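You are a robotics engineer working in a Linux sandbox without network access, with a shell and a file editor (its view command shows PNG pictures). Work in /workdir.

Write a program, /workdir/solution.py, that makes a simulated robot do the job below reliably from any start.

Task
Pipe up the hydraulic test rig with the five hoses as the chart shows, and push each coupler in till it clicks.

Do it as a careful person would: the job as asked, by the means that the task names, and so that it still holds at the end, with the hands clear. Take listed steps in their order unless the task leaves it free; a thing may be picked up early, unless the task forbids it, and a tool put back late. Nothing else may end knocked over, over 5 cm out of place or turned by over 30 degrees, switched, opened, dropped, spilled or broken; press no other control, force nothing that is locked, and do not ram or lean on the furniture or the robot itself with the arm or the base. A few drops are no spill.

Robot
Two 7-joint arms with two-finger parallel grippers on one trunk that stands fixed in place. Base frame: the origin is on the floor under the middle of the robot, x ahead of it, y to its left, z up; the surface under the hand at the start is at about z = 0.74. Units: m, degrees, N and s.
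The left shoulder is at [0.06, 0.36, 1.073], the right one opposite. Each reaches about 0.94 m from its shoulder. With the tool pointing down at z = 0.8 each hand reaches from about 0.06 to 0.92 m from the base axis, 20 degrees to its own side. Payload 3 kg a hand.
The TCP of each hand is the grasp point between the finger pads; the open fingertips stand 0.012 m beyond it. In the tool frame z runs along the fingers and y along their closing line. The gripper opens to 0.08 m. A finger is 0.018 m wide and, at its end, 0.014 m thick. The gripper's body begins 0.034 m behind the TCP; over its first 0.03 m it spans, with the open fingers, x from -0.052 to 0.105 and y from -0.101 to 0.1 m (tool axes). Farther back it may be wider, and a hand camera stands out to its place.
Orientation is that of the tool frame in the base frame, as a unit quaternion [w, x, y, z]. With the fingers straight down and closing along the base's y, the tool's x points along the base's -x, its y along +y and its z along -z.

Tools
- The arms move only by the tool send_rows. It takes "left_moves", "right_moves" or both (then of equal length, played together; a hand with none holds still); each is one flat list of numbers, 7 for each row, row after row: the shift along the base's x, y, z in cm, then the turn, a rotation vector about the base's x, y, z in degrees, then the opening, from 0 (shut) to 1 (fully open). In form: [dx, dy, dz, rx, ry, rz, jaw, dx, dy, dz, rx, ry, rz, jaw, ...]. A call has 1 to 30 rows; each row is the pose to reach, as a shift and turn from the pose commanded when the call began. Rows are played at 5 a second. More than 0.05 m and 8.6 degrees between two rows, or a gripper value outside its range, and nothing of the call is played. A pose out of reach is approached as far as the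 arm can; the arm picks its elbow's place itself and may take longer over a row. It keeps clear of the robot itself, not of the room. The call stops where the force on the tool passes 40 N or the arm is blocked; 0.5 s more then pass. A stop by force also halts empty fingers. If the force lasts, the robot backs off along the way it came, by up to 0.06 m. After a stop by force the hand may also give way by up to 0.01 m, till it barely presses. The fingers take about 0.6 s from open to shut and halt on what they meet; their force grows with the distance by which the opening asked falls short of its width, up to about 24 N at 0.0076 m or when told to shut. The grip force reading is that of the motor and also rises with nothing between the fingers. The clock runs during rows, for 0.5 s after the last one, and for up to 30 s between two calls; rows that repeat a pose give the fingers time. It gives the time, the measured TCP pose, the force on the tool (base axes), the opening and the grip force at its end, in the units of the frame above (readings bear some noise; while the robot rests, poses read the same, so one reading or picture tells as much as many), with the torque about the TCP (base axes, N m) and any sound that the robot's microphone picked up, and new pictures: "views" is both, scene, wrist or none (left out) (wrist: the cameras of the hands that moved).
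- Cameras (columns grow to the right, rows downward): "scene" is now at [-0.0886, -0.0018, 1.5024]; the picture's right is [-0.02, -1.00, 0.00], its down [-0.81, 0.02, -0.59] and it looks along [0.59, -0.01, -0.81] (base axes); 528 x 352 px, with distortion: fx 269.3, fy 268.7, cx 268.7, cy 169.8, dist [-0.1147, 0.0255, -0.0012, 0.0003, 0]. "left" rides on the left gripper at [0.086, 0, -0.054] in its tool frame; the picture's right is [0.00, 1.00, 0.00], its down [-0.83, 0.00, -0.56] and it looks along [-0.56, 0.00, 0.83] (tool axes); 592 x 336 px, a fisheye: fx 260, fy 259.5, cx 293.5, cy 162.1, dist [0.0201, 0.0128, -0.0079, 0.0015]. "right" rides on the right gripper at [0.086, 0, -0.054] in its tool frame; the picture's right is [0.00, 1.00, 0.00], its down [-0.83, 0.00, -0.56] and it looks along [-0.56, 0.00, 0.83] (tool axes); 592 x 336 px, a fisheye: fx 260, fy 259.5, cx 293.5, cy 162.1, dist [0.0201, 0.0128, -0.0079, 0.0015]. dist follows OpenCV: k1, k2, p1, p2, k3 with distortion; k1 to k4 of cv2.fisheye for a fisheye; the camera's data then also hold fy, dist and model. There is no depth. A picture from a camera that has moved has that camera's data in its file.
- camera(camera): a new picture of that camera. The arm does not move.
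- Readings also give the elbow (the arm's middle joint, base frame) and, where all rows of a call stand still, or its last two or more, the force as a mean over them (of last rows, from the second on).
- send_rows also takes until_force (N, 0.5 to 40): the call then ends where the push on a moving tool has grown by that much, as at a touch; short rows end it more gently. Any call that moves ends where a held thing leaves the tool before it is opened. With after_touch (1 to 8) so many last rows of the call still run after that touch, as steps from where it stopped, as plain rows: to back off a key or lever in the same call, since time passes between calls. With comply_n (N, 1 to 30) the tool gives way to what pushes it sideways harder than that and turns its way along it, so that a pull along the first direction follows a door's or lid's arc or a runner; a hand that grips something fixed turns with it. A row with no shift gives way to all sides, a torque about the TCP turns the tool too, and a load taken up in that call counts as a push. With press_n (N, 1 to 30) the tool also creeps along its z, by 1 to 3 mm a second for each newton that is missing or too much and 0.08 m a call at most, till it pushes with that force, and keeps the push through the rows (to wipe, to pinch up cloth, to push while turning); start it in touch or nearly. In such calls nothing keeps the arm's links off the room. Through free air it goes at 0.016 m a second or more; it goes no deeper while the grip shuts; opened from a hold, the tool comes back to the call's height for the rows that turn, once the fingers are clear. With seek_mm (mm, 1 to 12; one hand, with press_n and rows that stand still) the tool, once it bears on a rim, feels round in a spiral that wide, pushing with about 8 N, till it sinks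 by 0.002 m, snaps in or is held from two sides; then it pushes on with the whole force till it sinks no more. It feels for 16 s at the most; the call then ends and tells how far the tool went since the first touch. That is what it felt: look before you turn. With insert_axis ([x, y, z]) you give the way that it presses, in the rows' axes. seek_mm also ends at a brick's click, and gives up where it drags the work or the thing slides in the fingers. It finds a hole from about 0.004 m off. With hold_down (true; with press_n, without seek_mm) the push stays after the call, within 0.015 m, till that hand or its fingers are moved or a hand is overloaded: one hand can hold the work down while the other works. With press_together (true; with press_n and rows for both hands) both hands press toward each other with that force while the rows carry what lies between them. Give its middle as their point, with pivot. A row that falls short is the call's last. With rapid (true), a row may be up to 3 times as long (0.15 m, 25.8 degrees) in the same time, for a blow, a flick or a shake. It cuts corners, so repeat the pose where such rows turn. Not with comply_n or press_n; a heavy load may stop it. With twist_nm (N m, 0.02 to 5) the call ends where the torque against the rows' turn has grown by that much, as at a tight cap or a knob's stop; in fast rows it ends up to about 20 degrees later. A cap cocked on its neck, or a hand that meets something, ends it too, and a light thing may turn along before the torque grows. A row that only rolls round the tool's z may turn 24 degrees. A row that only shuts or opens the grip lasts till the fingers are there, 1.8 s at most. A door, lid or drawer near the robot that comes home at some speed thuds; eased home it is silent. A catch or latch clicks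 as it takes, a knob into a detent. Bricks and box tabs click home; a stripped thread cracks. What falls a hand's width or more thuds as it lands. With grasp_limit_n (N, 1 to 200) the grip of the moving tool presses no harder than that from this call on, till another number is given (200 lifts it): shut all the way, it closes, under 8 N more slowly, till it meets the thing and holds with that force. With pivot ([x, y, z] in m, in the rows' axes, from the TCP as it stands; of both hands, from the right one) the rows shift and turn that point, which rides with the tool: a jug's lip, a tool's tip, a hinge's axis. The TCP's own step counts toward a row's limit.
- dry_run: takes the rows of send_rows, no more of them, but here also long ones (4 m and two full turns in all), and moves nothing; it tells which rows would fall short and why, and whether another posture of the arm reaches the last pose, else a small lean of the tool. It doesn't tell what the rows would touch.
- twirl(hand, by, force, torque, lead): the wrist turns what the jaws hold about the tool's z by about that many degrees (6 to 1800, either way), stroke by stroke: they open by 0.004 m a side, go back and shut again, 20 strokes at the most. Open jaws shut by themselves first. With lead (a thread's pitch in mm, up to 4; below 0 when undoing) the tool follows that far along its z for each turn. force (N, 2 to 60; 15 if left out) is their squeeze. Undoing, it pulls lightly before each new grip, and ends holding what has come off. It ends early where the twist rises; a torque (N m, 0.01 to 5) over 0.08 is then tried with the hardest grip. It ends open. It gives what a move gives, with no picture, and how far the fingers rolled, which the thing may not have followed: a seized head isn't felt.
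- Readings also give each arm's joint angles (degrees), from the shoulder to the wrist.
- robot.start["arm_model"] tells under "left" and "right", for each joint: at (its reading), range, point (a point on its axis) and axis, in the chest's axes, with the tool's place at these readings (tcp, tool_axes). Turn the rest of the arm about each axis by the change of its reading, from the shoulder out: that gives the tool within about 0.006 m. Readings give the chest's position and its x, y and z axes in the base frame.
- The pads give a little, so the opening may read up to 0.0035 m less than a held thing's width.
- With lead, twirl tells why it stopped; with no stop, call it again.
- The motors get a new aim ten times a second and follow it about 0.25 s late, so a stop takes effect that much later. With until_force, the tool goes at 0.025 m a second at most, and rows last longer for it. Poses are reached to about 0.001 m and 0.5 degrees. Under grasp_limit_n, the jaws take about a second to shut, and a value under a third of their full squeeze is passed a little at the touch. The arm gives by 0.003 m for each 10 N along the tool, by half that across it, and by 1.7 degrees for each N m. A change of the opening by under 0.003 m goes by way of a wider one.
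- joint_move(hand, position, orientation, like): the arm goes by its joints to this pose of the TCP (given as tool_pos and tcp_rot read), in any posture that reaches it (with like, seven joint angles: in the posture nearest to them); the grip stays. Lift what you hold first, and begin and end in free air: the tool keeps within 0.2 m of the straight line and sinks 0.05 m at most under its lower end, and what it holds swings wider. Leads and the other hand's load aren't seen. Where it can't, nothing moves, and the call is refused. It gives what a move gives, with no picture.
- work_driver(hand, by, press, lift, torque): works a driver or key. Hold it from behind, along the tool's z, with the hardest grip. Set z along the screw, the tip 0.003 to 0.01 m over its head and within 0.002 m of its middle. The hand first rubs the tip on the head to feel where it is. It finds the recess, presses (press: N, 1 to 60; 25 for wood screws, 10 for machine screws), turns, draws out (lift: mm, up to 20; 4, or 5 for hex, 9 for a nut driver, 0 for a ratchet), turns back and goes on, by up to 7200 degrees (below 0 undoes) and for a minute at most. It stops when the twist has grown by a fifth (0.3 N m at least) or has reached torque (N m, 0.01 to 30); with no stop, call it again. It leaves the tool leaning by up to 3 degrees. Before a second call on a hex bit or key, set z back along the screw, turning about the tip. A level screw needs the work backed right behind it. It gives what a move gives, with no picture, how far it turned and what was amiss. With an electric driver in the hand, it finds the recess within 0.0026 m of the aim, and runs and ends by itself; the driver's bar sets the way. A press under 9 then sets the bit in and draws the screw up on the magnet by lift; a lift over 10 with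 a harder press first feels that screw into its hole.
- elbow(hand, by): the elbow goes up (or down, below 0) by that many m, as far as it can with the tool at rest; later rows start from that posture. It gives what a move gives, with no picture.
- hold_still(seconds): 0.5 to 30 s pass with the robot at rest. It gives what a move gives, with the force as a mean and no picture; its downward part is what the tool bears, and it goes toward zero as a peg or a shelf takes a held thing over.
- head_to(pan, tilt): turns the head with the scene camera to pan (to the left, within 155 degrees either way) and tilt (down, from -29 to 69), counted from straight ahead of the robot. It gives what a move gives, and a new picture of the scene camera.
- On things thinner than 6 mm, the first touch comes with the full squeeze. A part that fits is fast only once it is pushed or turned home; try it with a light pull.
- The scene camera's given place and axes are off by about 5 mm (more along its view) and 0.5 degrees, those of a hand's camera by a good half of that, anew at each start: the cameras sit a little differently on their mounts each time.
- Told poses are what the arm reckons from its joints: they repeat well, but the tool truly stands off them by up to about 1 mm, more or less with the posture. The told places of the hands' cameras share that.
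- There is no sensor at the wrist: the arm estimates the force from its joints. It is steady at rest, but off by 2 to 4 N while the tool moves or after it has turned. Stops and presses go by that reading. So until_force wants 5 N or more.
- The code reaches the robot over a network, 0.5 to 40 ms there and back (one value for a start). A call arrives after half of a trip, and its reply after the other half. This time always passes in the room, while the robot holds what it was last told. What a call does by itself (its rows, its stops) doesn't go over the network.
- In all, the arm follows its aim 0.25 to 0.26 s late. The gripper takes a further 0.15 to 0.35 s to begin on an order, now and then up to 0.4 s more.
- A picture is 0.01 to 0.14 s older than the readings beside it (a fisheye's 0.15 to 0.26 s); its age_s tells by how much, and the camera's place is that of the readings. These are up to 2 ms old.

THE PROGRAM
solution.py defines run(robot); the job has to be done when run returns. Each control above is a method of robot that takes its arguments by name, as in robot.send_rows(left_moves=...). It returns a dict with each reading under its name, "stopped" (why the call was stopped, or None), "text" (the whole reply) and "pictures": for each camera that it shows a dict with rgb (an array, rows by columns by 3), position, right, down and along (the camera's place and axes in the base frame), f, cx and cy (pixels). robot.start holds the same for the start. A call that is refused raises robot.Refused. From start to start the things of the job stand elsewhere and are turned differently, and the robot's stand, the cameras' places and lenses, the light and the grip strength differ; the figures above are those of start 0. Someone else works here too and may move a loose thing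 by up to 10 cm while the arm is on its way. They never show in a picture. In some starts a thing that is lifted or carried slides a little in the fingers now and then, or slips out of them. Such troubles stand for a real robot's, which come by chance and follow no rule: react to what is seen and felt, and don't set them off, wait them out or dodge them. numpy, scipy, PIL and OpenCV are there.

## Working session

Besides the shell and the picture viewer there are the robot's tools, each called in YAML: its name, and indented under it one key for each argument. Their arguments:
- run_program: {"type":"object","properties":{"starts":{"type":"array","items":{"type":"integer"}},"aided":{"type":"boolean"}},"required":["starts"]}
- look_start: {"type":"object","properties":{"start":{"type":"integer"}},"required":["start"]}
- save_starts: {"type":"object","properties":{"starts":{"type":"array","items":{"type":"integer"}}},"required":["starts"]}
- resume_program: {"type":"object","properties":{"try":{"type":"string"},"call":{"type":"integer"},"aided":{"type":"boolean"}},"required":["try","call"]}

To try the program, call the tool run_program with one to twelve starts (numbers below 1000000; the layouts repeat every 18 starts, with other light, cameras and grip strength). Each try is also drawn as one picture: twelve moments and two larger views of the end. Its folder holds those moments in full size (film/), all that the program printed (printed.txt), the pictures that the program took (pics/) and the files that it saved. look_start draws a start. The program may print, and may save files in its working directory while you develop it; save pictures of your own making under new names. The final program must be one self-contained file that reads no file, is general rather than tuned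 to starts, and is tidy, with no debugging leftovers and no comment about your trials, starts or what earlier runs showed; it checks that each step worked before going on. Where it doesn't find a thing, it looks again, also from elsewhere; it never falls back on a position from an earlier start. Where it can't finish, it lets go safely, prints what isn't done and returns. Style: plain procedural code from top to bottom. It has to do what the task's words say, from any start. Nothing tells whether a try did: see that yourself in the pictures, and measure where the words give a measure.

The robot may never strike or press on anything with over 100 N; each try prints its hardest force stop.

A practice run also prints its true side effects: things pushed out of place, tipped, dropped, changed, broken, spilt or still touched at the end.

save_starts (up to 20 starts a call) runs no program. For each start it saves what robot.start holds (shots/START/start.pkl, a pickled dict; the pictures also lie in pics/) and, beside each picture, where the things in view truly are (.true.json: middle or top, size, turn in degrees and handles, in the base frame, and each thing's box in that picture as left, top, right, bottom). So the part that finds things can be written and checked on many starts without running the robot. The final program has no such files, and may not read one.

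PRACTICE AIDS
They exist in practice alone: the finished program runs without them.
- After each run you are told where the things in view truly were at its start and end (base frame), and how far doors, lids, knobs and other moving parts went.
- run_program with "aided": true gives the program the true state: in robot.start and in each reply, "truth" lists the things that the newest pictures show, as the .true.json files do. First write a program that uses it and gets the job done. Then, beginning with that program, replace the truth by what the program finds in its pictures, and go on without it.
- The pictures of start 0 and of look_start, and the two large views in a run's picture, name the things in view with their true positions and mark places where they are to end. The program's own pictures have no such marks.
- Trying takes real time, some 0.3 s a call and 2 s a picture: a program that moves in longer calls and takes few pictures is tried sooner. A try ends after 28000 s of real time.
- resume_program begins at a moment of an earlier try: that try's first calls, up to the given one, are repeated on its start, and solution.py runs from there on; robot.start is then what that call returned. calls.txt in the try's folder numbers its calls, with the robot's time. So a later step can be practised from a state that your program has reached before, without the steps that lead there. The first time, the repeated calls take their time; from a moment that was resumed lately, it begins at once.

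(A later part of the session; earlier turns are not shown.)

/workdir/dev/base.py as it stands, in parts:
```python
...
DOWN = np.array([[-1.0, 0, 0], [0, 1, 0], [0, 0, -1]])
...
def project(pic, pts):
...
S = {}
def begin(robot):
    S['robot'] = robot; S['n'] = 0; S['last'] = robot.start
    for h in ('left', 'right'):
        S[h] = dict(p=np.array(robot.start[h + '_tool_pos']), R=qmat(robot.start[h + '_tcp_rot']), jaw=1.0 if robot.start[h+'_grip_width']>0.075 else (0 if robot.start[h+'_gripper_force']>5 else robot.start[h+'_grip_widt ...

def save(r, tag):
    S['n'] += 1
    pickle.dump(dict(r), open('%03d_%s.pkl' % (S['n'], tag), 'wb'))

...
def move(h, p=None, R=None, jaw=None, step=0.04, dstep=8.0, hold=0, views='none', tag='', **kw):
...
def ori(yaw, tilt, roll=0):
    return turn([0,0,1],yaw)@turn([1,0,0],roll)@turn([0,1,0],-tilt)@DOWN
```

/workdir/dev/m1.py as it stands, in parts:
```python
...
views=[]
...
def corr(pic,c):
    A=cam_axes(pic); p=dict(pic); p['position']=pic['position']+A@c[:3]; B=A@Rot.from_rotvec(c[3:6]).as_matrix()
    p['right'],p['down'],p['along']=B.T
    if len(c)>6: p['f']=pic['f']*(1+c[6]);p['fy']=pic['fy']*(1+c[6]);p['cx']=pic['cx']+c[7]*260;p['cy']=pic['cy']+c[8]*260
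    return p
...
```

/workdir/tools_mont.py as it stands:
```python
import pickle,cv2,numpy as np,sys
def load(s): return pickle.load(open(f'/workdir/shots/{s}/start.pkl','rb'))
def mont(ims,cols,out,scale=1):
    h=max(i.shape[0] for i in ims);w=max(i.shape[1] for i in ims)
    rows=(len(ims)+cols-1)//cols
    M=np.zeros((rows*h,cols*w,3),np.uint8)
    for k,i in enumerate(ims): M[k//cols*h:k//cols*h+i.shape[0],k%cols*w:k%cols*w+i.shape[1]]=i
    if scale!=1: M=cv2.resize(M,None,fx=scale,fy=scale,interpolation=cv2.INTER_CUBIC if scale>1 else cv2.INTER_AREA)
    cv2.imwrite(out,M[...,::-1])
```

View /workdir/tmp/a.png

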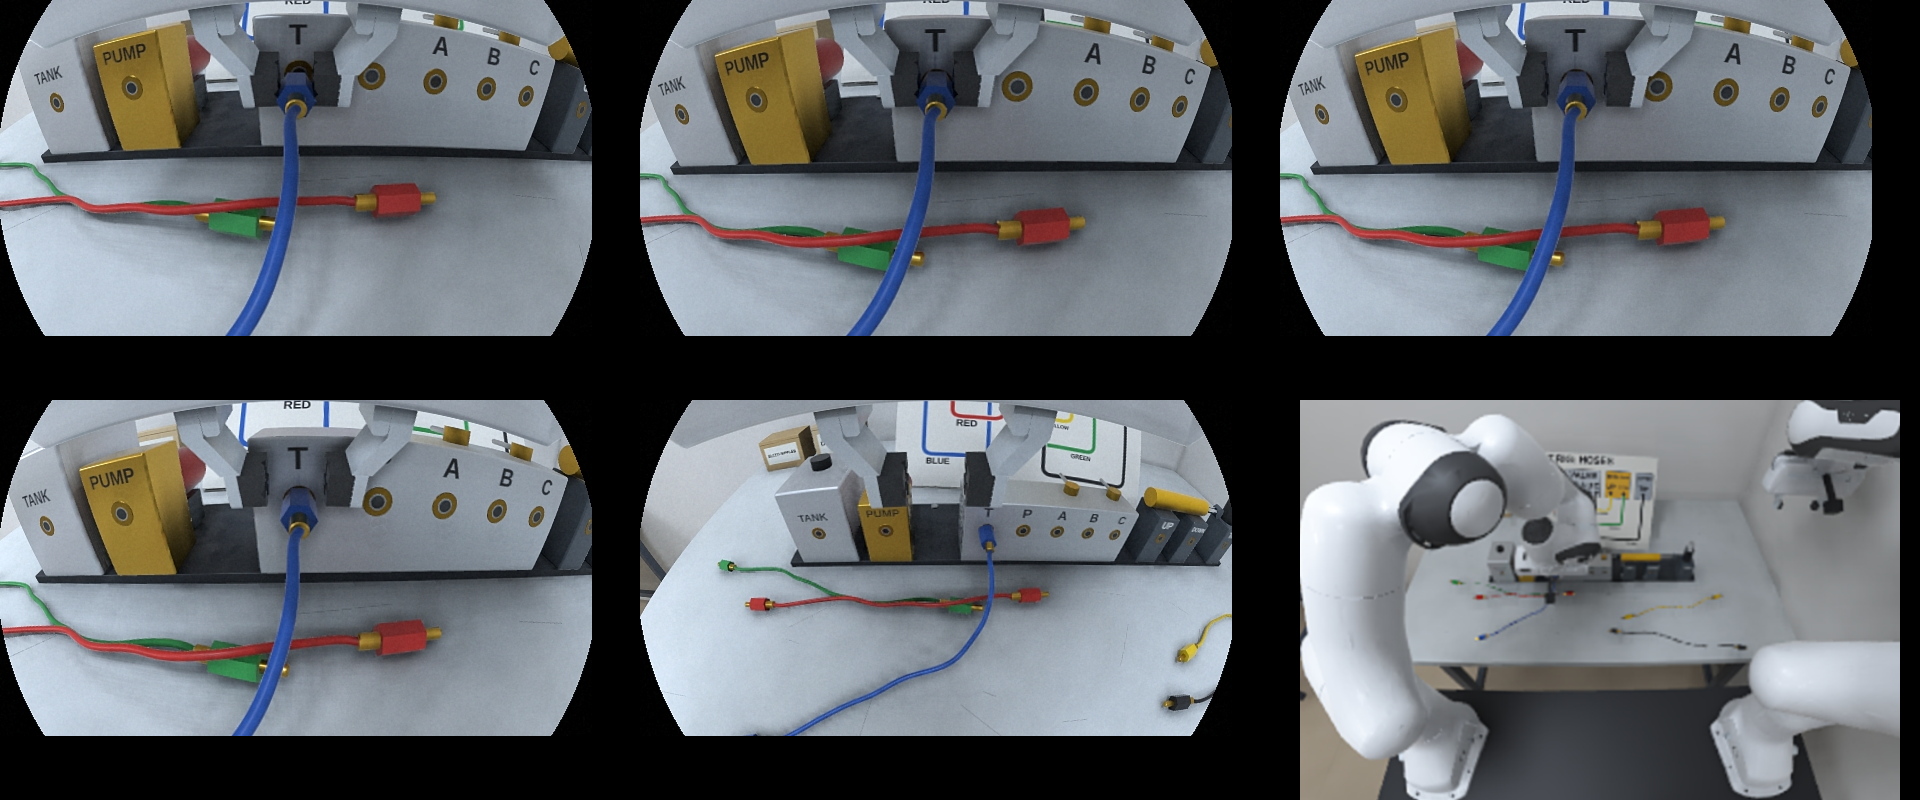

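```bash
cd /workdir; cat > dev/m3.py <<'E'
from m1 import *
cal=np.array([0.37,1.08,-2.59,-4.14,-1.57,1.23])/1e3
O=np.array([0.5096,0.057,0.74])
B=[(-.003,.118,-.361,.290,0,.006),(0,.08,.205,.275,0,.098),(.028,.052,.228,.252,.098,.11),(0,.05,.1475,.1925,0,.078),(.05,.11,.153,.187,.03,.07),(0,.06,-.095,.095,0,.078),(.028,.075,-.085,-.01,.078,.095),
(0,.06,-.169,-.133,0,.078),(0,.06,-.239,-.203,0,.078),(0,.06,-.346,-.306,0,.078),(.015,.043,-.3,-.125,.078,.102),(.017,.043,-.339,-.313,.078,.16)]
def draw(pic,s=1.5):
    im=cv2.resize(pic['rgb'],None,fx=s,fy=s,interpolation=cv2.INTER_CUBIC)
    for b in B:
        c=np.array([[b[i],b[2+j],b[4+k]] for i in(0,1) for j in(0,1) for k in (0,1)])+O
        for i in range(8):
            for j in (1,2,4):
                if not i&j:
                    px=(project(pic,np.linspace(c[i],c[i|j],20))+.5)*s-.5
                    cv2.polylines(im,[(px*16).astype(np.int32)],False,(255,0,255),1,cv2.LINE_AA,4)
    return im[::-1,::-1]
L=lambda f,c:pickle.load(open(f,'rb'))['pictures'][c]
mont([draw(corr(views[1],cal)),draw(corr(views[7],cal)),draw(corr(L('shots/0/start.pkl','left'),cal)),draw(L('runs/003_start0/014_chart.pkl','right')),draw(L('runs/003_start0/001_park.pkl','right')),draw(corr(views[11],cal))],2,'tmp/a.png')
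E
python3 dev/m3.py
```

```text
(no output)
```

View /workdir/tmp/a.png

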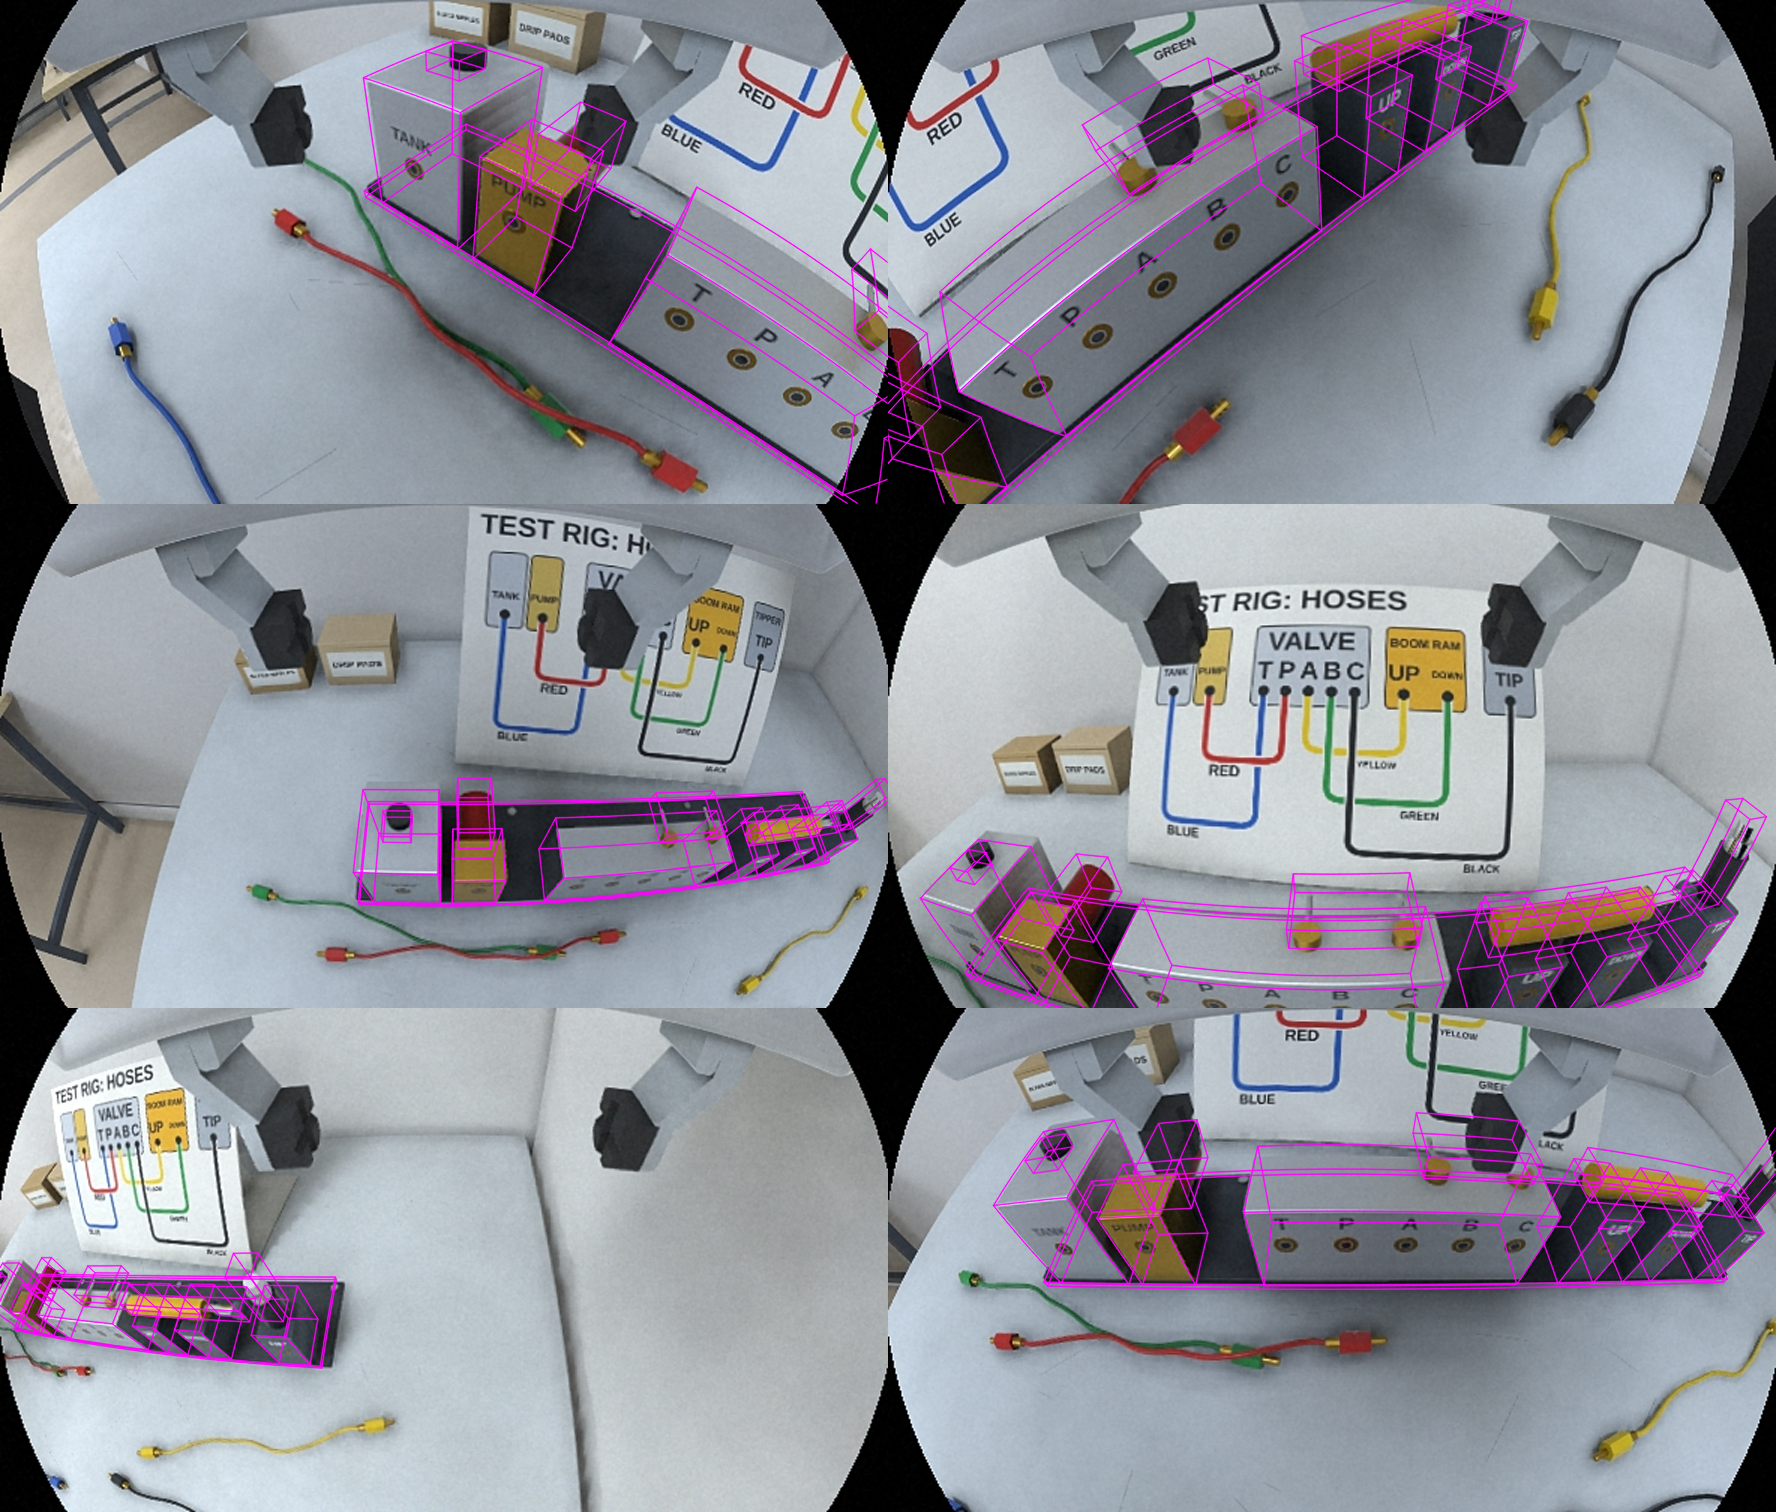

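```bash
cd /workdir; mkdir -p src; cat > src/10_geometry.py <<'E'


# ---------------------------------------------------------------- geometry and cameras

def unit(v):
    v = np.asarray(v, float)
    return v / (np.linalg.norm(v, axis=-1, keepdims=True) + 1e-12)


def norm(v):
    return np.linalg.norm(v, axis=-1)


def wrap(deg):
    return (deg + 180.0) % 360.0 - 180.0


def turn(axis, deg):
    return Rot.from_rotvec(unit(axis) * np.radians(deg)).as_matrix()


def heading(yaw):
    return np.array([np.cos(np.radians(yaw)), np.sin(np.radians(yaw)), 0.0])


def yaw_of(v):
    return float(np.degrees(np.arctan2(v[1], v[0])))


def at_height(p, z):
    return np.array([p[0], p[1], z])


def tool_axes(yaw, tilt=0.0, roll=0.0):
    """Fingers down, the hand camera looking along yaw; tilt swings the fingertips ahead."""
    return turn(Z, yaw) @ turn(X, roll) @ turn(Y, -tilt) @ np.diag([-1.0, 1.0, -1.0])


def as_view(pic):
    u, _, vt = np.linalg.svd(np.array([pic["right"], pic["down"], pic["along"]], float).T)
    return dict(rgb=np.asarray(pic["rgb"], np.float32), p=np.array(pic["position"], float), R=u @ vt,
                f=np.array([pic["f"], pic.get("fy", pic["f"])]), c=np.array([pic["cx"], pic["cy"]]),
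                k=np.array(pic.get("dist", np.zeros(5)), float), fisheye=pic.get("model") == "fisheye")


def remounted(view, mount):
    """The view with its camera shifted and turned by mount, in the camera's own axes."""
    return dict(view, p=view["p"] + view["R"] @ mount[:3], R=view["R"] @ Rot.from_rotvec(mount[3:6]).as_matrix())


def project(view, points):
    q = (np.asarray(points, float) - view["p"]) @ view["R"]
    k = view["k"]
    if view["fisheye"]:
        r = np.hypot(q[..., 0], q[..., 1]) + 1e-12
        t = np.minimum(np.arctan2(r, q[..., 2]), 1.6)
        u = t * t
        s = t * (1 + u * (k[0] + u * (k[1] + u * (k[2] + u * k[3])))) / r
        x, y = q[..., 0] * s, q[..., 1] * s
    else:
        depth = np.maximum(q[..., 2], 1e-3)
        a, b = q[..., 0] / depth, q[..., 1] / depth
        r = a * a + b * b
        g = 1 + r * (k[0] + r * (k[1] + r * k[4]))
        x = a * g + 2 * k[2] * a * b + k[3] * (r + 2 * a * a)
        y = b * g + k[2] * (r + 2 * b * b) + 2 * k[3] * a * b
    return np.stack([x, y], -1) * view["f"] + view["c"]


def rays(view, pixels):
    pixels = np.asarray(pixels, float)
    lens = np.array([[view["f"][0], 0, view["c"][0]], [0, view["f"][1], view["c"][1]], [0, 0, 1]])
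    undo = cv2.fisheye.undistortPoints if view["fisheye"] else cv2.undistortPoints
    flat = undo(pixels.reshape(-1, 1, 2), lens, view["k"]).reshape(-1, 2)
    return (unit(np.c_[flat, np.ones(len(flat))]) @ view["R"].T).reshape(pixels.shape[:-1] + (3,))


def in_picture(view, pixels, margin=2):
    rows, cols = view["rgb"].shape[:2]
    inside = ((pixels[..., 0] > margin) & (pixels[..., 0] < cols - 1 - margin)
              & (pixels[..., 1] > margin) & (pixels[..., 1] < rows - 1 - margin))
    if view["fisheye"]:
        inside = inside & (norm(pixels - view["c"]) < 0.49 * cols - margin)
    return inside


def sample(image, pixels, how=cv2.INTER_LINEAR):
    """The image's values at a two-dimensional array of pixel positions."""
    pixels = np.clip(pixels, -1e4, 1e4).astype(np.float32)
    return cv2.remap(image, pixels[..., 0], pixels[..., 1], how, borderMode=cv2.BORDER_REPLICATE)


def rays_hit_boxes(start, end, boxes, grow=0.0):
    """Whether the segments from start to end pass through any of the axis-parallel boxes."""
    way = end - start
    way = np.where(np.abs(way) < 1e-9, 1e-9, way)
    hit = np.zeros(way.shape[:-1], bool)
    for box in boxes:
        a, b = (box[0::2] - grow - start) / way, (box[1::2] + grow - start) / way
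        enter, leave = np.minimum(a, b).max(-1), np.maximum(a, b).min(-1)
        hit |= (enter < leave) & (leave > 0) & (enter < 1)
    return hit


def gap_to_boxes(points, boxes):
    """Distance of each point to the nearest axis-parallel box, below zero inside one."""
    out = np.maximum(boxes[:, 0::2] - points[..., None, :], points[..., None, :] - boxes[:, 1::2])
    return (norm(np.maximum(out, 0)) + np.minimum(out.max(-1), 0)).min(-1)


def from_rig(points):
    return world["rig_p"] + np.asarray(points, float) @ turn(Z, world["rig_yaw"]).T


def to_rig(points):
    return (np.asarray(points, float) - world["rig_p"]) @ turn(Z, world["rig_yaw"])
E
cat > src/00_head.py <<'E'
"""Pipes up the hydraulic test rig: reads the chart, then plugs in both couplers of each hose."""

import itertools

import cv2
import numpy as np
from scipy import ndimage
from scipy.optimize import least_squares
from scipy.spatial import cKDTree
from scipy.spatial.transform import Rotation as Rot

X, Y, Z = np.eye(3)
TABLE_Z = 0.74
HANDS = ("left", "right")
COLOURS = ("blue", "red", "yellow", "green", "black")

# The rig in its own frame: the origin lies on the table under the valve's middle port, x runs
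# into the port face and y to the left. A part is x from, to, y from, to, z from, to, and a colour.
RIG_PARTS = [
    ((-0.003, 0.118, -0.370, 0.290, 0.000, 0.006), (45, 47, 52)),      # base plate
    ((0.000, 0.072, 0.205, 0.275, 0.000, 0.098), (170, 172, 178)),     # tank
    ((0.024, 0.046, 0.229, 0.251, 0.098, 0.110), (50, 52, 58)),        # its cap
    ((0.000, 0.050, 0.147, 0.193, 0.000, 0.078), (170, 130, 35)),      # pump
    ((0.050, 0.108, 0.153, 0.187, 0.000, 0.068), (130, 30, 30)),       # its motor
    ((0.000, 0.060, -0.095, 0.095, 0.000, 0.078), (165, 166, 172)),    # valve
    ((0.022, 0.038, -0.026, -0.011, 0.078, 0.090), (170, 135, 50)),    # its two levers
    ((0.022, 0.038, -0.082, -0.066, 0.078, 0.090), (170, 135, 50)),
    ((0.000, 0.060, -0.169, -0.133, 0.000, 0.078), (80, 86, 98)),      # boom ram's two feet
    ((0.000, 0.060, -0.239, -0.203, 0.000, 0.078), (80, 86, 98)),
    ((0.026, 0.052, -0.246, -0.126, 0.078, 0.100), (205, 160, 40)),    # its barrel
    ((0.031, 0.047, -0.300, -0.246, 0.082, 0.098), (110, 115, 125)),   # its rod
    ((0.000, 0.060, -0.346, -0.306, 0.000, 0.078), (80, 86, 98)),      # tipper's foot
    ((0.026, 0.052, -0.339, -0.313, 0.078, 0.130), (50, 50, 55)),      # its barrel
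    ((0.030, 0.048, -0.335, -0.317, 0.130, 0.155), (150, 150, 155)),   # its rod
]
RIG_BOXES = np.array([part[0] for part in RIG_PARTS])
PORT_NAMES = ("TANK", "PUMP", "T", "P", "A", "B", "C", "UP", "DOWN", "TIP")
PORTS = np.array([[0.0, y, 0.048] for y in
                  (0.240, 0.170, 0.074, 0.037, 0.0, -0.037, -0.074, -0.151, -0.221, -0.326)])

world = {}
E
cat > src/20_rig.py <<'E'


# ---------------------------------------------------------------- finding the rig and the table

def colour_features(rgb):
    r, g, b = rgb[..., 0], rgb[..., 1], rgb[..., 2]
    return np.stack([(r + g + b) / 3, (r + g) / 2 - b, r - g], -1)


def find_rig(view):
    """Slides the rig's model over the table; gives its best place, yaw and correlation."""
    points, colours = [], []
    for (x0, x1, y0, y1, z0, z1), colour in RIG_PARTS + [((-0.03, 0.13, -0.41, 0.33, -0.001, 0.0), (185,) * 3)]:
        xs, ys, zs = [lo + (hi - lo) * (np.arange(n) + 0.5) / n for lo, hi in ((x0, x1), (y0, y1), (z0, z1))
                      for n in [max(1, round((hi - lo) / 0.012))]]
        faces = [(x, y, z1 + 1e-4) for x in xs for y in ys] + [(x0 - 1e-4, y, z) for y in ys for z in zs]
        points += faces
        colours += [colour] * len(faces)
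    points, colours = np.array(points), colour_features(np.array(colours, float))

    def best_of(poses, eye, stride, blur):
        seen = np.flatnonzero(~rays_hit_boxes(points, eye, RIG_BOXES))[::stride]
        model = colours[seen] - colours[seen].mean(0)
        image = colour_features(cv2.GaussianBlur(view["rgb"], (0, 0), blur))
        scores = []
        for part in np.array_split(poses, len(poses) // 1500 + 1):
            spin = Rot.from_euler("z", part[:, 2], degrees=True).as_matrix()
            placed = points[seen] @ spin.transpose(0, 2, 1) + np.c_[part[:, :2], np.full(len(part), TABLE_Z)][:, None]
            got = sample(image, project(view, placed))
            got -= got.mean(1, keepdims=True)
            scores.append((got * model).sum((1, 2)) / np.sqrt((got ** 2 + 20).sum((1, 2)) * (model ** 2).sum()))
        scores = np.concatenate(scores)
        return poses[scores.argmax()], scores.max()

    grid = itertools.product(np.arange(0.36, 0.9, 0.02), np.arange(-0.35, 0.45, 0.02), np.arange(-30, 31, 5.0))
    pose, score = best_of(np.array(list(grid)), np.array([-0.65, 0.0, 0.76]), 5, 2.0)
    for size in (1.0, 0.3, 0.1):
        steps = np.array(list(itertools.product(range(-3, 4), repeat=3))) * [0.006, 0.006, 1.5]
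        eye = (view["p"] - at_height(pose, TABLE_Z)) @ turn(Z, pose[2])
        pose, score = best_of(pose + size * steps, eye, 1, 0.7)
    return at_height(pose, TABLE_Z), float(pose[2]), float(score)
E
cat > dev/lib.py <<'E'
import glob,pickle,json,time,sys,os
for _f in sorted(glob.glob('/workdir/src/*.py')): exec(compile(open(_f).read(),_f,'exec'))
from tools_mont import mont,load
def u8(a): return np.ascontiguousarray(np.clip(a,0,255).astype(np.uint8))
def zoom(a,s): return cv2.resize(u8(a),None,fx=s,fy=s,interpolation=cv2.INTER_CUBIC)
def label(a,t,p=(3,14),c=(255,0,255)): cv2.putText(a,str(t),p,0,0.45,c,1,cv2.LINE_AA); return a
def pk(f): return pickle.load(open(f,'rb'))
E
cat > dev/t1.py <<'E'
from lib import *
ims=[]
for s in range(18):
    v=as_view(load(s)['pictures']['scene']); t=time.time()
    p,yaw,sc=find_rig(v); print(s,p.round(3),round(yaw,1),round(sc,2),round(time.time()-t,1))
    world.update(rig_p=p,rig_yaw=yaw)
    b,a=np.meshgrid(np.arange(.65,-.8,-.0025),np.arange(.2,-.42,-.0025))
    im=u8(sample(v['rgb'],project(v,from_rig(np.stack([a,b,0*a],-1))),cv2.INTER_CUBIC))
    for d in (0,.11,.27): im[int((.2+d)/.0025),::4]=(255,0,255)
    im[::4,int((.65+.62)/.0025)]=(255,0,255)
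    ims.append(label(im,s))
mont(ims,3,'tmp/a.png')
E
python3 dev/t1.py
```

```text
0 [0.519 0.065 0.74 ] -1.2 0.81 0.3
1 [0.616 0.059 0.74 ] -0.2 0.77 0.3
2 [0.661 0.111 0.74 ] -0.4 0.77 0.3
3 [0.71  0.104 0.74 ] -0.7 0.52 0.2
4 [0.568 0.105 0.74 ] -0.3 0.78 0.3
5 [0.613 0.009 0.74 ] -0.8 0.78 0.2
6 [0.67 0.06 0.74] -1.6 0.8 0.2
7 [0.611 0.105 0.74 ] 0.3 0.8 0.3
8 [0.558 0.114 0.74 ] -0.2 0.8 0.3
9 [0.614 0.017 0.74 ] -0.4 0.77 0.3
10 [0.613 0.109 0.74 ] -0.9 0.79 0.3
11 [0.656 0.106 0.74 ] -1.4 0.76 0.3
12 [ 0.515 -0.038  0.74 ] -1.0 0.78 0.3
13 [0.698 0.009 0.74 ] 0.2 0.77 0.3
14 [ 0.576 -0.046  0.74 ] -0.3 0.78 0.3
15 [0.568 0.109 0.74 ] -0.2 0.78 0.3
16 [0.564 0.002 0.74 ] -0.5 0.8 0.3
17 [0.709 0.011 0.74 ] 0.3 0.81 0.3
```

View /workdir/tmp/a.png

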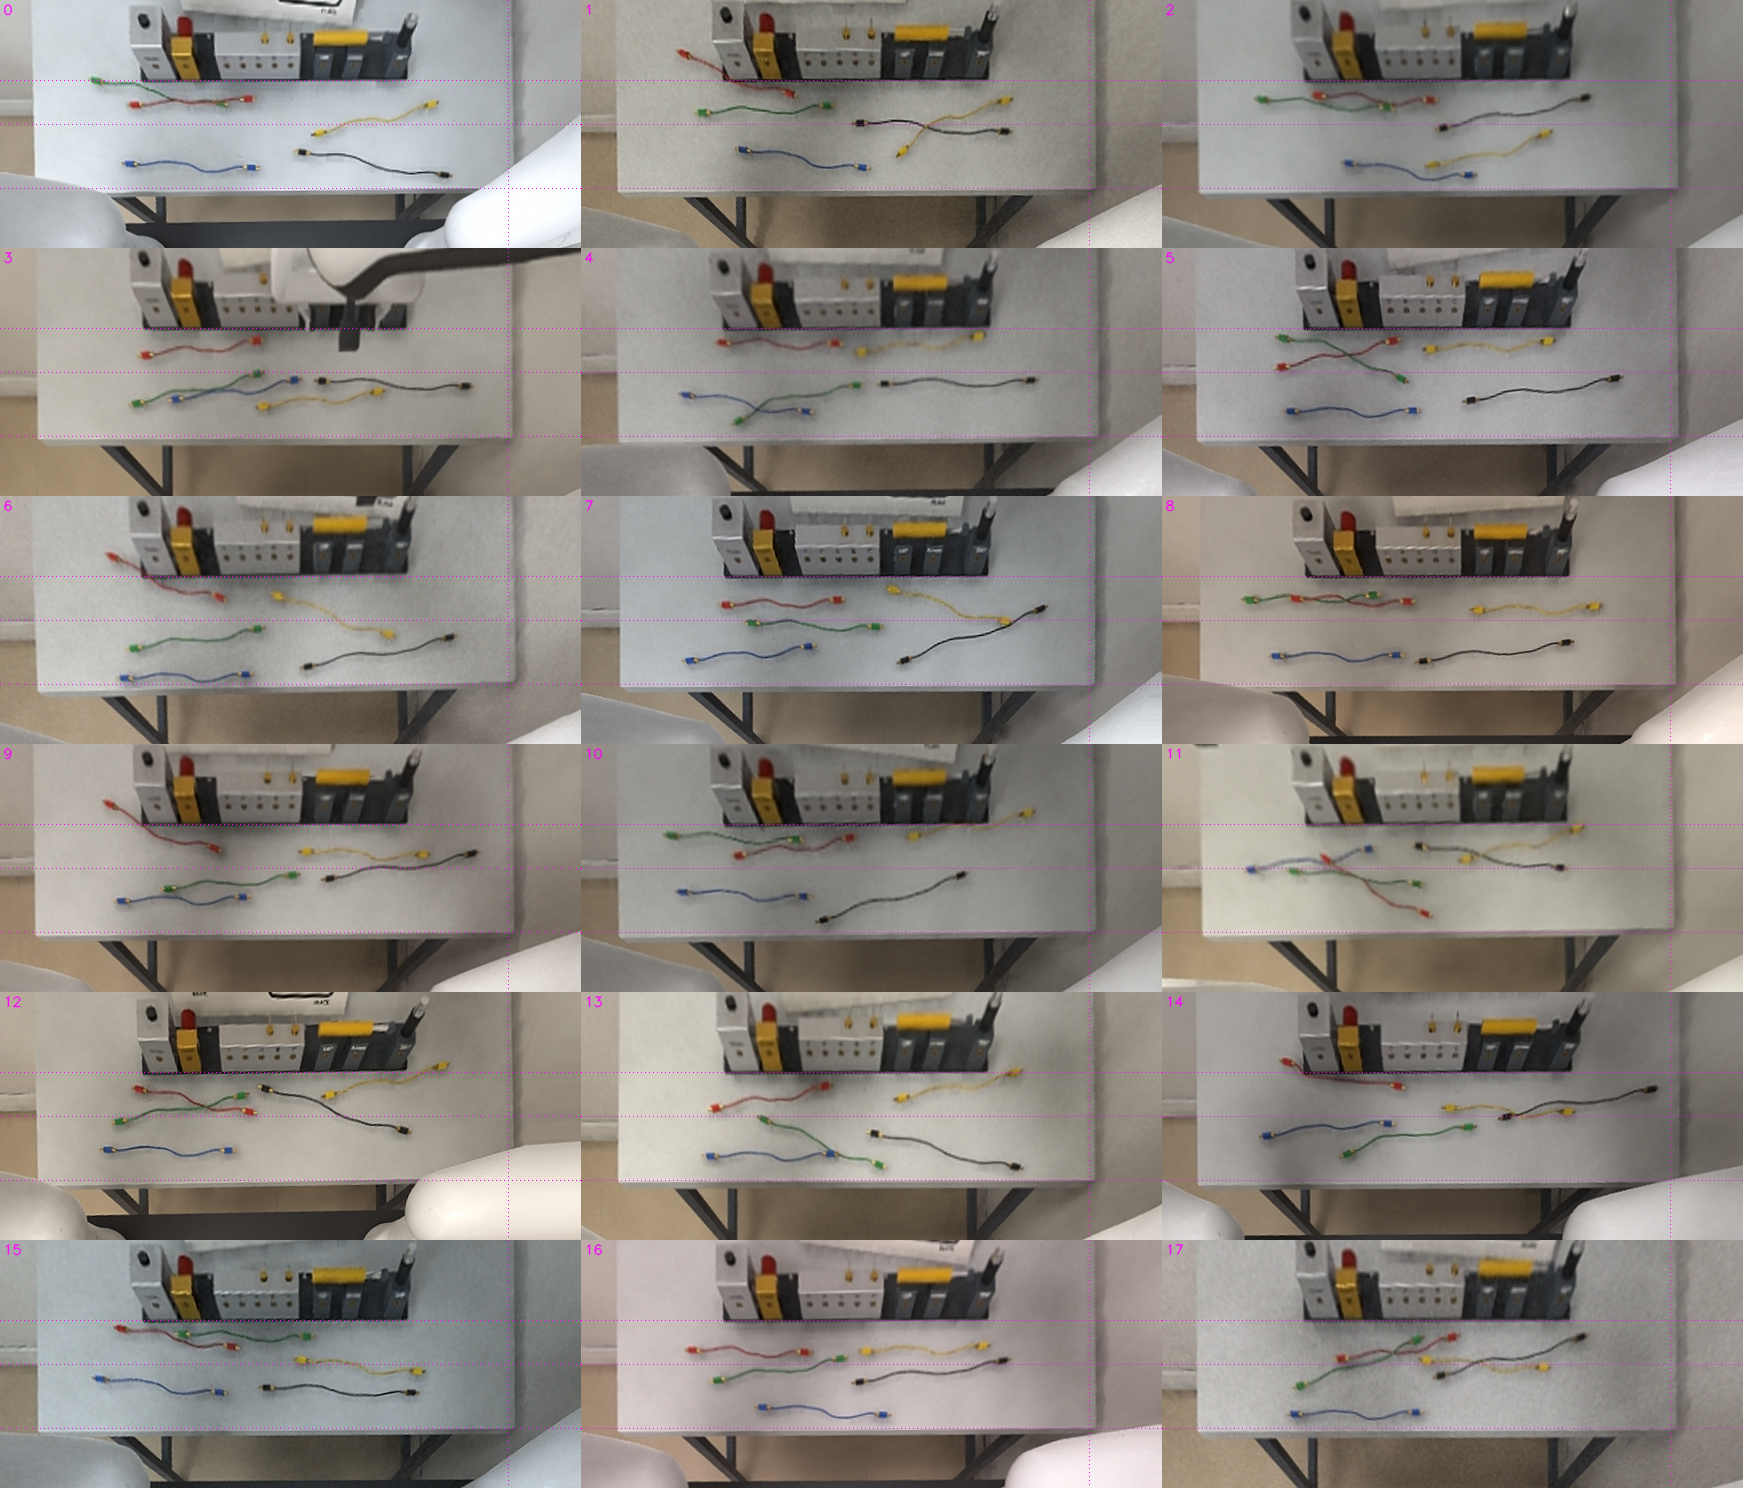

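```bash
cd /workdir; cat > dev/e4.py <<'E'

def tr(r,c): print([(t['centre'],t.get('tilt')) for t in r['truth'] if t['name']==c+' hose coupler'])
def look(h,tag):
    r=S['robot'].camera(camera=h); r=dict(S['last'],**r); save(r,tag); return r
def run(robot):
    begin(robot)
    r=robot.dry_run(left_moves=[0,0,-20,0,0,90,1, 0,0,-20,0,0,170,1, 60,0,-20,0,0,0,1]); print(r)
    r=robot.dry_run(left_moves=[0,0,-20,0,0,30,1]); print(r)
    move('left',[0.48,0.30,1.0],R=ori(0,-22),hold=2); print(robot.camera(camera='left').keys()); look('left','over')
    move('right',[0.48,-0.15,1.0],R=ori(0,-22),hold=2); look('right','over')
    move('right',[0.50,-0.13,0.98],R=ori(90,25),hold=2)
    for yaw in (0,-90,-180):
        move('left',[0.50,0.10,0.85],R=ori(yaw,0),jaw=0.17,hold=2); look('right','hand')
    r=robot.joint_move(hand='right',position=[0.45,-0.3,1.05],orientation=[0,0,1,0],like=[10,-15,0,140,0,55,10]); print(r['text'])
    r=robot.joint_move(hand='left',position=[0.5,0.121,0.86],orientation=[0,0,1,0],like=[25,10,0,135,0,35,25]); print(r['text'])
    S['left'].update(p=np.array([0.5,0.121,0.86]),R=DOWN);S['right'].update(p=np.array([0.45,-0.3,1.05]),R=DOWN)
    # press and drag red coupler
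    move('left',[0.523,0.121,0.775],jaw=0,hold=3); tr(look('left','pre'),'red')
    move('left',[0.523,0.121,0.755],step=0.002,until_force=5,tag='touch')
    move('left',S['left']['p']+[0,0,-0.001],hold=2,tag='press')
    move('left',S['left']['p']+[-0.06,0,0],step=0.008,hold=1,tag='drag'); tr(look('left','drag'),'red')
    move('left',S['left']['p']+[0,0,0.1],hold=1); tr(look('left','drag'),'red')
    # rake the other end by its hose
    move('left',[0.541,0.365,0.86],R=ori(0,10),jaw=0.1,hold=1)
    move('left',[0.541,0.365,0.77],step=0.01,until_force=8,hold=1); tr(look('left','rake'),'red')
    move('left',[0.541,0.365,0.75],step=0.002,until_force=5,tag='touch')
    move('left',S['left']['p']+[0,0,0.001],hold=1)
    move('left',S['left']['p']+[-0.09,0,0],step=0.012,hold=1,tag='rake'); tr(look('left','rake'),'red')
    move('left',S['left']['p']+[0,0,0.1])
    # clearance at the tank
    for tilt in (0,10,15,20):
        move('left',[0.52,0.347,0.796],R=ori(0,tilt),jaw=0.17,hold=1)
        r=move('left',[0.56,0.347,0.796],step=0.003,until_force=5,tag='tank %d'%tilt); print(r['left_joint angles'])
        move('left',[0.52,0.347,0.796],step=0.01)
    move('left',[0.48,0.30,1.0],R=ori(0,-22),jaw=1,hold=2); look('left','over')
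E
cat dev/base.py dev/e4.py > solution.py
```

```text
(no output)
```

run_program:
  starts: [4]
  aided: true

```text
start 4: the program ran to its end; ended at 64 s after 46 calls; force stops 1, the hardest at 40 N; side effects: none; picture: runs/006_start4/film.png
truly, at the start (base frame, m): blue hose middle [0.379, 0.343, 0.744]; blue hose coupler middle [0.4, 0.492, 0.746], turned 7.0 degrees; blue hose coupler middle [0.356, 0.195, 0.746], turned 138.0 degrees; red hose middle [0.525, 0.261, 0.744]; red hose coupler middle [0.528, 0.401, 0.746], turned 42.0 degrees; red hose coupler middle [0.523, 0.121, 0.746], turned 55.0 degrees; yellow hose middle [0.517, -0.086, 0.744]; yellow hose coupler middle [0.5, 0.058, 0.746], turned 67.0 degrees; yellow hose coupler middle [0.534, -0.23, 0.746], turned 58.0 degrees; green hose middle [0.391, 0.222, 0.744]; green hose coupler middle [0.335, 0.364, 0.747], turned -55.0 degrees; green hose coupler middle [0.419, 0.07, 0.746], turned 26.0 degrees; black hose middle [0.424, -0.178, 0.744]; black hose coupler middle [0.422, 0.002, 0.746], turned 63.0 degrees; black hose coupler middle [0.426, -0.358, 0.746], turned 96.0 degrees; hose chart middle [0.816, 0.067, 0.873], turned -92.0 degrees
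truly, at the end (base frame, m): blue hose middle [0.379, 0.343, 0.744]; blue hose coupler middle [0.4, 0.492, 0.746], turned 7.0 degrees; blue hose coupler middle [0.356, 0.195, 0.746], turned 138.0 degrees; red hose middle [0.525, 0.261, 0.744]; red hose coupler middle [0.528, 0.401, 0.746], turned 42.0 degrees; red hose coupler middle [0.523, 0.121, 0.746], turned 55.0 degrees; yellow hose middle [0.517, -0.086, 0.744]; yellow hose coupler middle [0.5, 0.058, 0.746], turned 67.0 degrees; yellow hose coupler middle [0.534, -0.23, 0.746], turned 58.0 degrees; green hose middle [0.391, 0.222, 0.744]; green hose coupler middle [0.335, 0.364, 0.747], turned -55.0 degrees; green hose coupler middle [0.419, 0.07, 0.746], turned 26.0 degrees; black hose middle [0.424, -0.178, 0.744]; black hose coupler middle [0.422, 0.002, 0.746], turned 63.0 degrees; black hose coupler middle [0.426, -0.358, 0.746], turned 96.0 degrees; hose chart middle [0.816, 0.067, 0.873], turned -92.0 degrees
[([0.528, 0.401, 0.746], 90), ([0.523, 0.121, 0.746], 90)]
touch t 38.1 left [0.5412, 0.3649, 0.7903] F [0.2, 0.5, 0.0] T [-0.11, 0.08, -0.01] w 0.0081 0.0 stopped in row 3 (left hand): the force on the tool changed by as much as was asked; the c []
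 t 39.0 left [0.5409, 0.365, 0.7914] F [0.6, 0.4, -0.4] T [-0.17, 0.14, 0.11] w 0.0081 0.1  []
rake t 41.3 left [0.4502, 0.365, 0.7911] F [0.4, -0.4, 0.2] T [-0.08, -0.16, 0.05] w 0.0081 0.1  []
[([0.528, 0.401, 0.746], 90), ([0.523, 0.121, 0.746], 90)]
 t 42.4 left [0.4505, 0.3651, 0.8911] F [-0.3, -0.6, -1.1] T [-0.05, -0.15, -0.01] w 0.0081 0.2  []
 t 43.8 left [0.519, 0.3468, 0.7958] F [-0.9, -1.0, 0.7] T [-0.06, -0.26, -0.05] w 0.014 0.1 stopped in row 4 (left hand): the force on the tool passed its limit at 40 N (the readings []
tank 0 t 46.2 left [0.5406, 0.3471, 0.796] F [-1.2, 0.0, -0.6] T [0.08, -0.08, 0.02] w 0.014 0.1 stopped in row 9 (left hand): the force on the tool changed by as much as was asked; the c []
[12.6, 21.3, -9.5, 139.6, 9.8, 20.3, -5.9]
 t 47.4 left [0.5205, 0.347, 0.7959] F [1.3, 0.8, -0.9] T [-0.08, 0.16, 0.03] w 0.014 0.0  []
 t 48.5 left [0.5201, 0.3471, 0.7958] F [0.9, 1.5, -0.7] T [-0.12, 0.08, -0.04] w 0.014 0.1  []
tank 10 t 51.4 left [0.5488, 0.3464, 0.7961] F [-1.4, 0.0, 0.6] T [-0.02, -0.06, 0.12] w 0.014 0.1 stopped in row 12 (left hand): the force on the tool changed by as much as was asked; the  []
[9.1, 21.7, -4.9, 144.0, 13.4, 4.7, -8.5]
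 t 52.5 left [0.5204, 0.3475, 0.7963] F [1.5, -1.0, -0.2] T [0.21, 0.35, 0.01] w 0.014 0.0  []
 t 53.4 left [0.5201, 0.3475, 0.7952] F [1.6, -0.7, 0.5] T [0.07, 0.3, 0.28] w 0.014 0.0  []
tank 15 t 56.2 left [0.5482, 0.3474, 0.7963] F [-2.8, -0.2, -1.3] T [0.04, -0.28, -0.18] w 0.014 0.0 stopped in row 12 (left hand): the force on the tool changed by as much as was asked; the  []
[6.4, 22.2, -1.7, 146.4, 14.7, -3.5, -9.8]
 t 57.3 left [0.5197, 0.3474, 0.7952] F [-0.4, 0.2, -0.8] T [0.1, -0.07, -0.18] w 0.014 0.0  []
 t 58.2 left [0.5197, 0.3472, 0.7959] F [-0.9, -0.8, -1.2] T [0.04, -0.24, -0.07] w 0.014 0.1  []
tank 20 t 61.1 left [0.5473, 0.3472, 0.7961] F [-0.7, 1.3, -0.4] T [-0.01, -0.02, -0.16] w 0.014 0.1 stopped in row 12 (left hand): the force on the tool changed by as much as was asked; the  []
[0.4, 23.6, 4.2, 148.6, 13.7, -12.7, -9.9]
 t 62.2 left [0.5201, 0.3465, 0.7956] F [1.2, 1.4, -0.6] T [0.13, 0.1, -0.25] w 0.014 0.0  []
 t 64.3 left [0.4796, 0.2996, 0.9997] F [-2.5, -0.5, 0.6] T [0.17, -0.22, -0.21] w 0.0795 0.2  []
```

```bash
cd /workdir; grep -v -E '^(left_|right_|chest|head)[^j]|^ t' runs/006*/printed.txt | cut -c1-900 | head -34; python3 -c "
import pickle,glob
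from tools_mont import *
ims=[list(pickle.load(open(f,'rb'))['pictures'].values())[0]['rgb'][::-1,::-1] for f in sorted(glob.glob('runs/006*/*.pkl'))]
mont(ims,3,'tmp/a.png')"
```

```text
{'stopped': None, 'text': 'left hand would fall short: row 3 (row 3: joint 1 at its end (1 is at the shoulder); short by 0.22 m and 62.0 degrees; no clear posture reaches the last pose from here)', 'left hand would fall short': 'row 3 (row 3: joint 1 at its end (1 is at the shoulder); short by 0.22 m and 62.0 degrees; no clear posture reaches the last pose from here)', 'truth': [{'name': 'blue hose', 'centre': [0.379, 0.343, 0.744], 'corners': [[0.359, 0.214, 0.746], [0.359, 0.214, 0.746], [0.398, 0.473, 0.746], [0.398, 0.473, 0.746]], 'top_z': 0.747}, {'name': 'blue hose coupler', 'centre': [0.4, 0.492, 0.746], 'size': [0.013, 0.015, 0.04], 'yaw': 7.0, 'tilt': 90, 'foot_top_z': [0.74, 0.753]}, {'name': 'blue hose coupler', 'centre': [0.356, 0.195, 0.746], 'size': [0.013, 0.015, 0.04], 'yaw': 138.0, 'tilt': 90, 'foot_top_z': [0.74, 0.753]}, {'name': 'red hose', 'centre': [0.525, 0.261, 0
{'stopped': None, 'text': 'every row is in reach', 'every row is in reach': '', 'truth': [{'name': 'blue hose', 'centre': [0.379, 0.343, 0.744], 'corners': [[0.359, 0.214, 0.746], [0.359, 0.214, 0.746], [0.398, 0.473, 0.746], [0.398, 0.473, 0.746]], 'top_z': 0.747}, {'name': 'blue hose coupler', 'centre': [0.4, 0.492, 0.746], 'size': [0.013, 0.015, 0.04], 'yaw': 7.0, 'tilt': 90, 'foot_top_z': [0.74, 0.753]}, {'name': 'blue hose coupler', 'centre': [0.356, 0.195, 0.746], 'size': [0.013, 0.015, 0.04], 'yaw': 138.0, 'tilt': 90, 'foot_top_z': [0.74, 0.753]}, {'name': 'red hose', 'centre': [0.525, 0.261, 0.744], 'corners': [[0.523, 0.14, 0.746], [0.523, 0.14, 0.746], [0.527, 0.382, 0.746], [0.527, 0.382, 0.746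]], 'top_z': 0.747}, {'name': 'red hose coupler', 'centre': [0.528, 0.401, 0.746], 'size': [0.013, 0.015, 0.04], 'yaw': 42.0, 'tilt': 90, 'foot_top_z': [0.74, 0.753]}, {'name': 'red hose
dict_keys(['stopped', 'text', 'taken', 'truth', 'pictures'])
time_s: 19.4
left_joint angles: [-16.4, 23.2, 44.4, 133.8, -30.0, 32.9, -128.5]
right_joint angles: [8.8, -25.6, -0.1, 148.1, 0.0, 57.3, 8.7]
time_s: 23.8
left_joint angles: [26.1, 13.4, 2.3, 137.2, -1.0, 29.6, 29.2]
right_joint angles: [8.8, -25.6, -0.1, 148.1, 0.0, 57.4, 8.7]
[([0.528, 0.401, 0.746], 90), ([0.523, 0.121, 0.746], 90)]
touch t 26.6 left [0.5233, 0.1208, 0.7749] F [0.3, 0.5, 0.6] T [-0.05, -0.02, -0.14] w 0.0 32.8 stopped in row 3 (left hand): the force on the tool changed by as much as was asked; the c []
press t 27.7 left [0.5235, 0.1207, 0.7749] F [0.7, 0.5, 2.1] T [-0.06, -0.05, -0.18] w 0.0 32.3  []
drag t 30.0 left [0.4627, 0.1204, 0.774] F [1.7, -0.1, -1.8] T [-0.06, 0.1, -0.05] w 0.0 32.6  []
[([0.528, 0.401, 0.746], 90), ([0.523, 0.121, 0.746], 90)]
[([0.528, 0.401, 0.746], 90), ([0.523, 0.121, 0.746], 90)]
[([0.528, 0.401, 0.746], 90), ([0.523, 0.121, 0.746], 90)]
touch t 38.1 left [0.5412, 0.3649, 0.7903] F [0.2, 0.5, 0.0] T [-0.11, 0.08, -0.01] w 0.0081 0.0 stopped in row 3 (left hand): the force on the tool changed by as much as was asked; the c []
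rake t 41.3 left [0.4502, 0.365, 0.7911] F [0.4, -0.4, 0.2] T [-0.08, -0.16, 0.05] w 0.0081 0.1  []
[([0.528, 0.401, 0.746], 90), ([0.523, 0.121, 0.746], 90)]
tank 0 t 46.2 left [0.5406, 0.3471, 0.796] F [-1.2, 0.0, -0.6] T [0.08, -0.08, 0.02] w 0.014 0.1 stopped in row 9 (left hand): the force on the tool changed by as much as was asked; the c []
[12.6, 21.3, -9.5, 139.6, 9.8, 20.3, -5.9]
tank 10 t 51.4 left [0.5488, 0.3464, 0.7961] F [-1.4, 0.0, 0.6] T [-0.02, -0.06, 0.12] w 0.014 0.1 stopped in row 12 (left hand): the force on the tool changed by as much as was asked; the  []
[9.1, 21.7, -4.9, 144.0, 13.4, 4.7, -8.5]
tank 15 t 56.2 left [0.5482, 0.3474, 0.7963] F [-2.8, -0.2, -1.3] T [0.04, -0.28, -0.18] w 0.014 0.0 stopped in row 12 (left hand): the force on the tool changed by as much as was asked; the  []
[6.4, 22.2, -1.7, 146.4, 14.7, -3.5, -9.8]
tank 20 t 61.1 left [0.5473, 0.3472, 0.7961] F [-0.7, 1.3, -0.4] T [-0.01, -0.02, -0.16] w 0.014 0.1 stopped in row 12 (left hand): the force on the tool changed by as much as was asked; the  []
[0.4, 23.6, 4.2, 148.6, 13.7, -12.7, -9.9]
```

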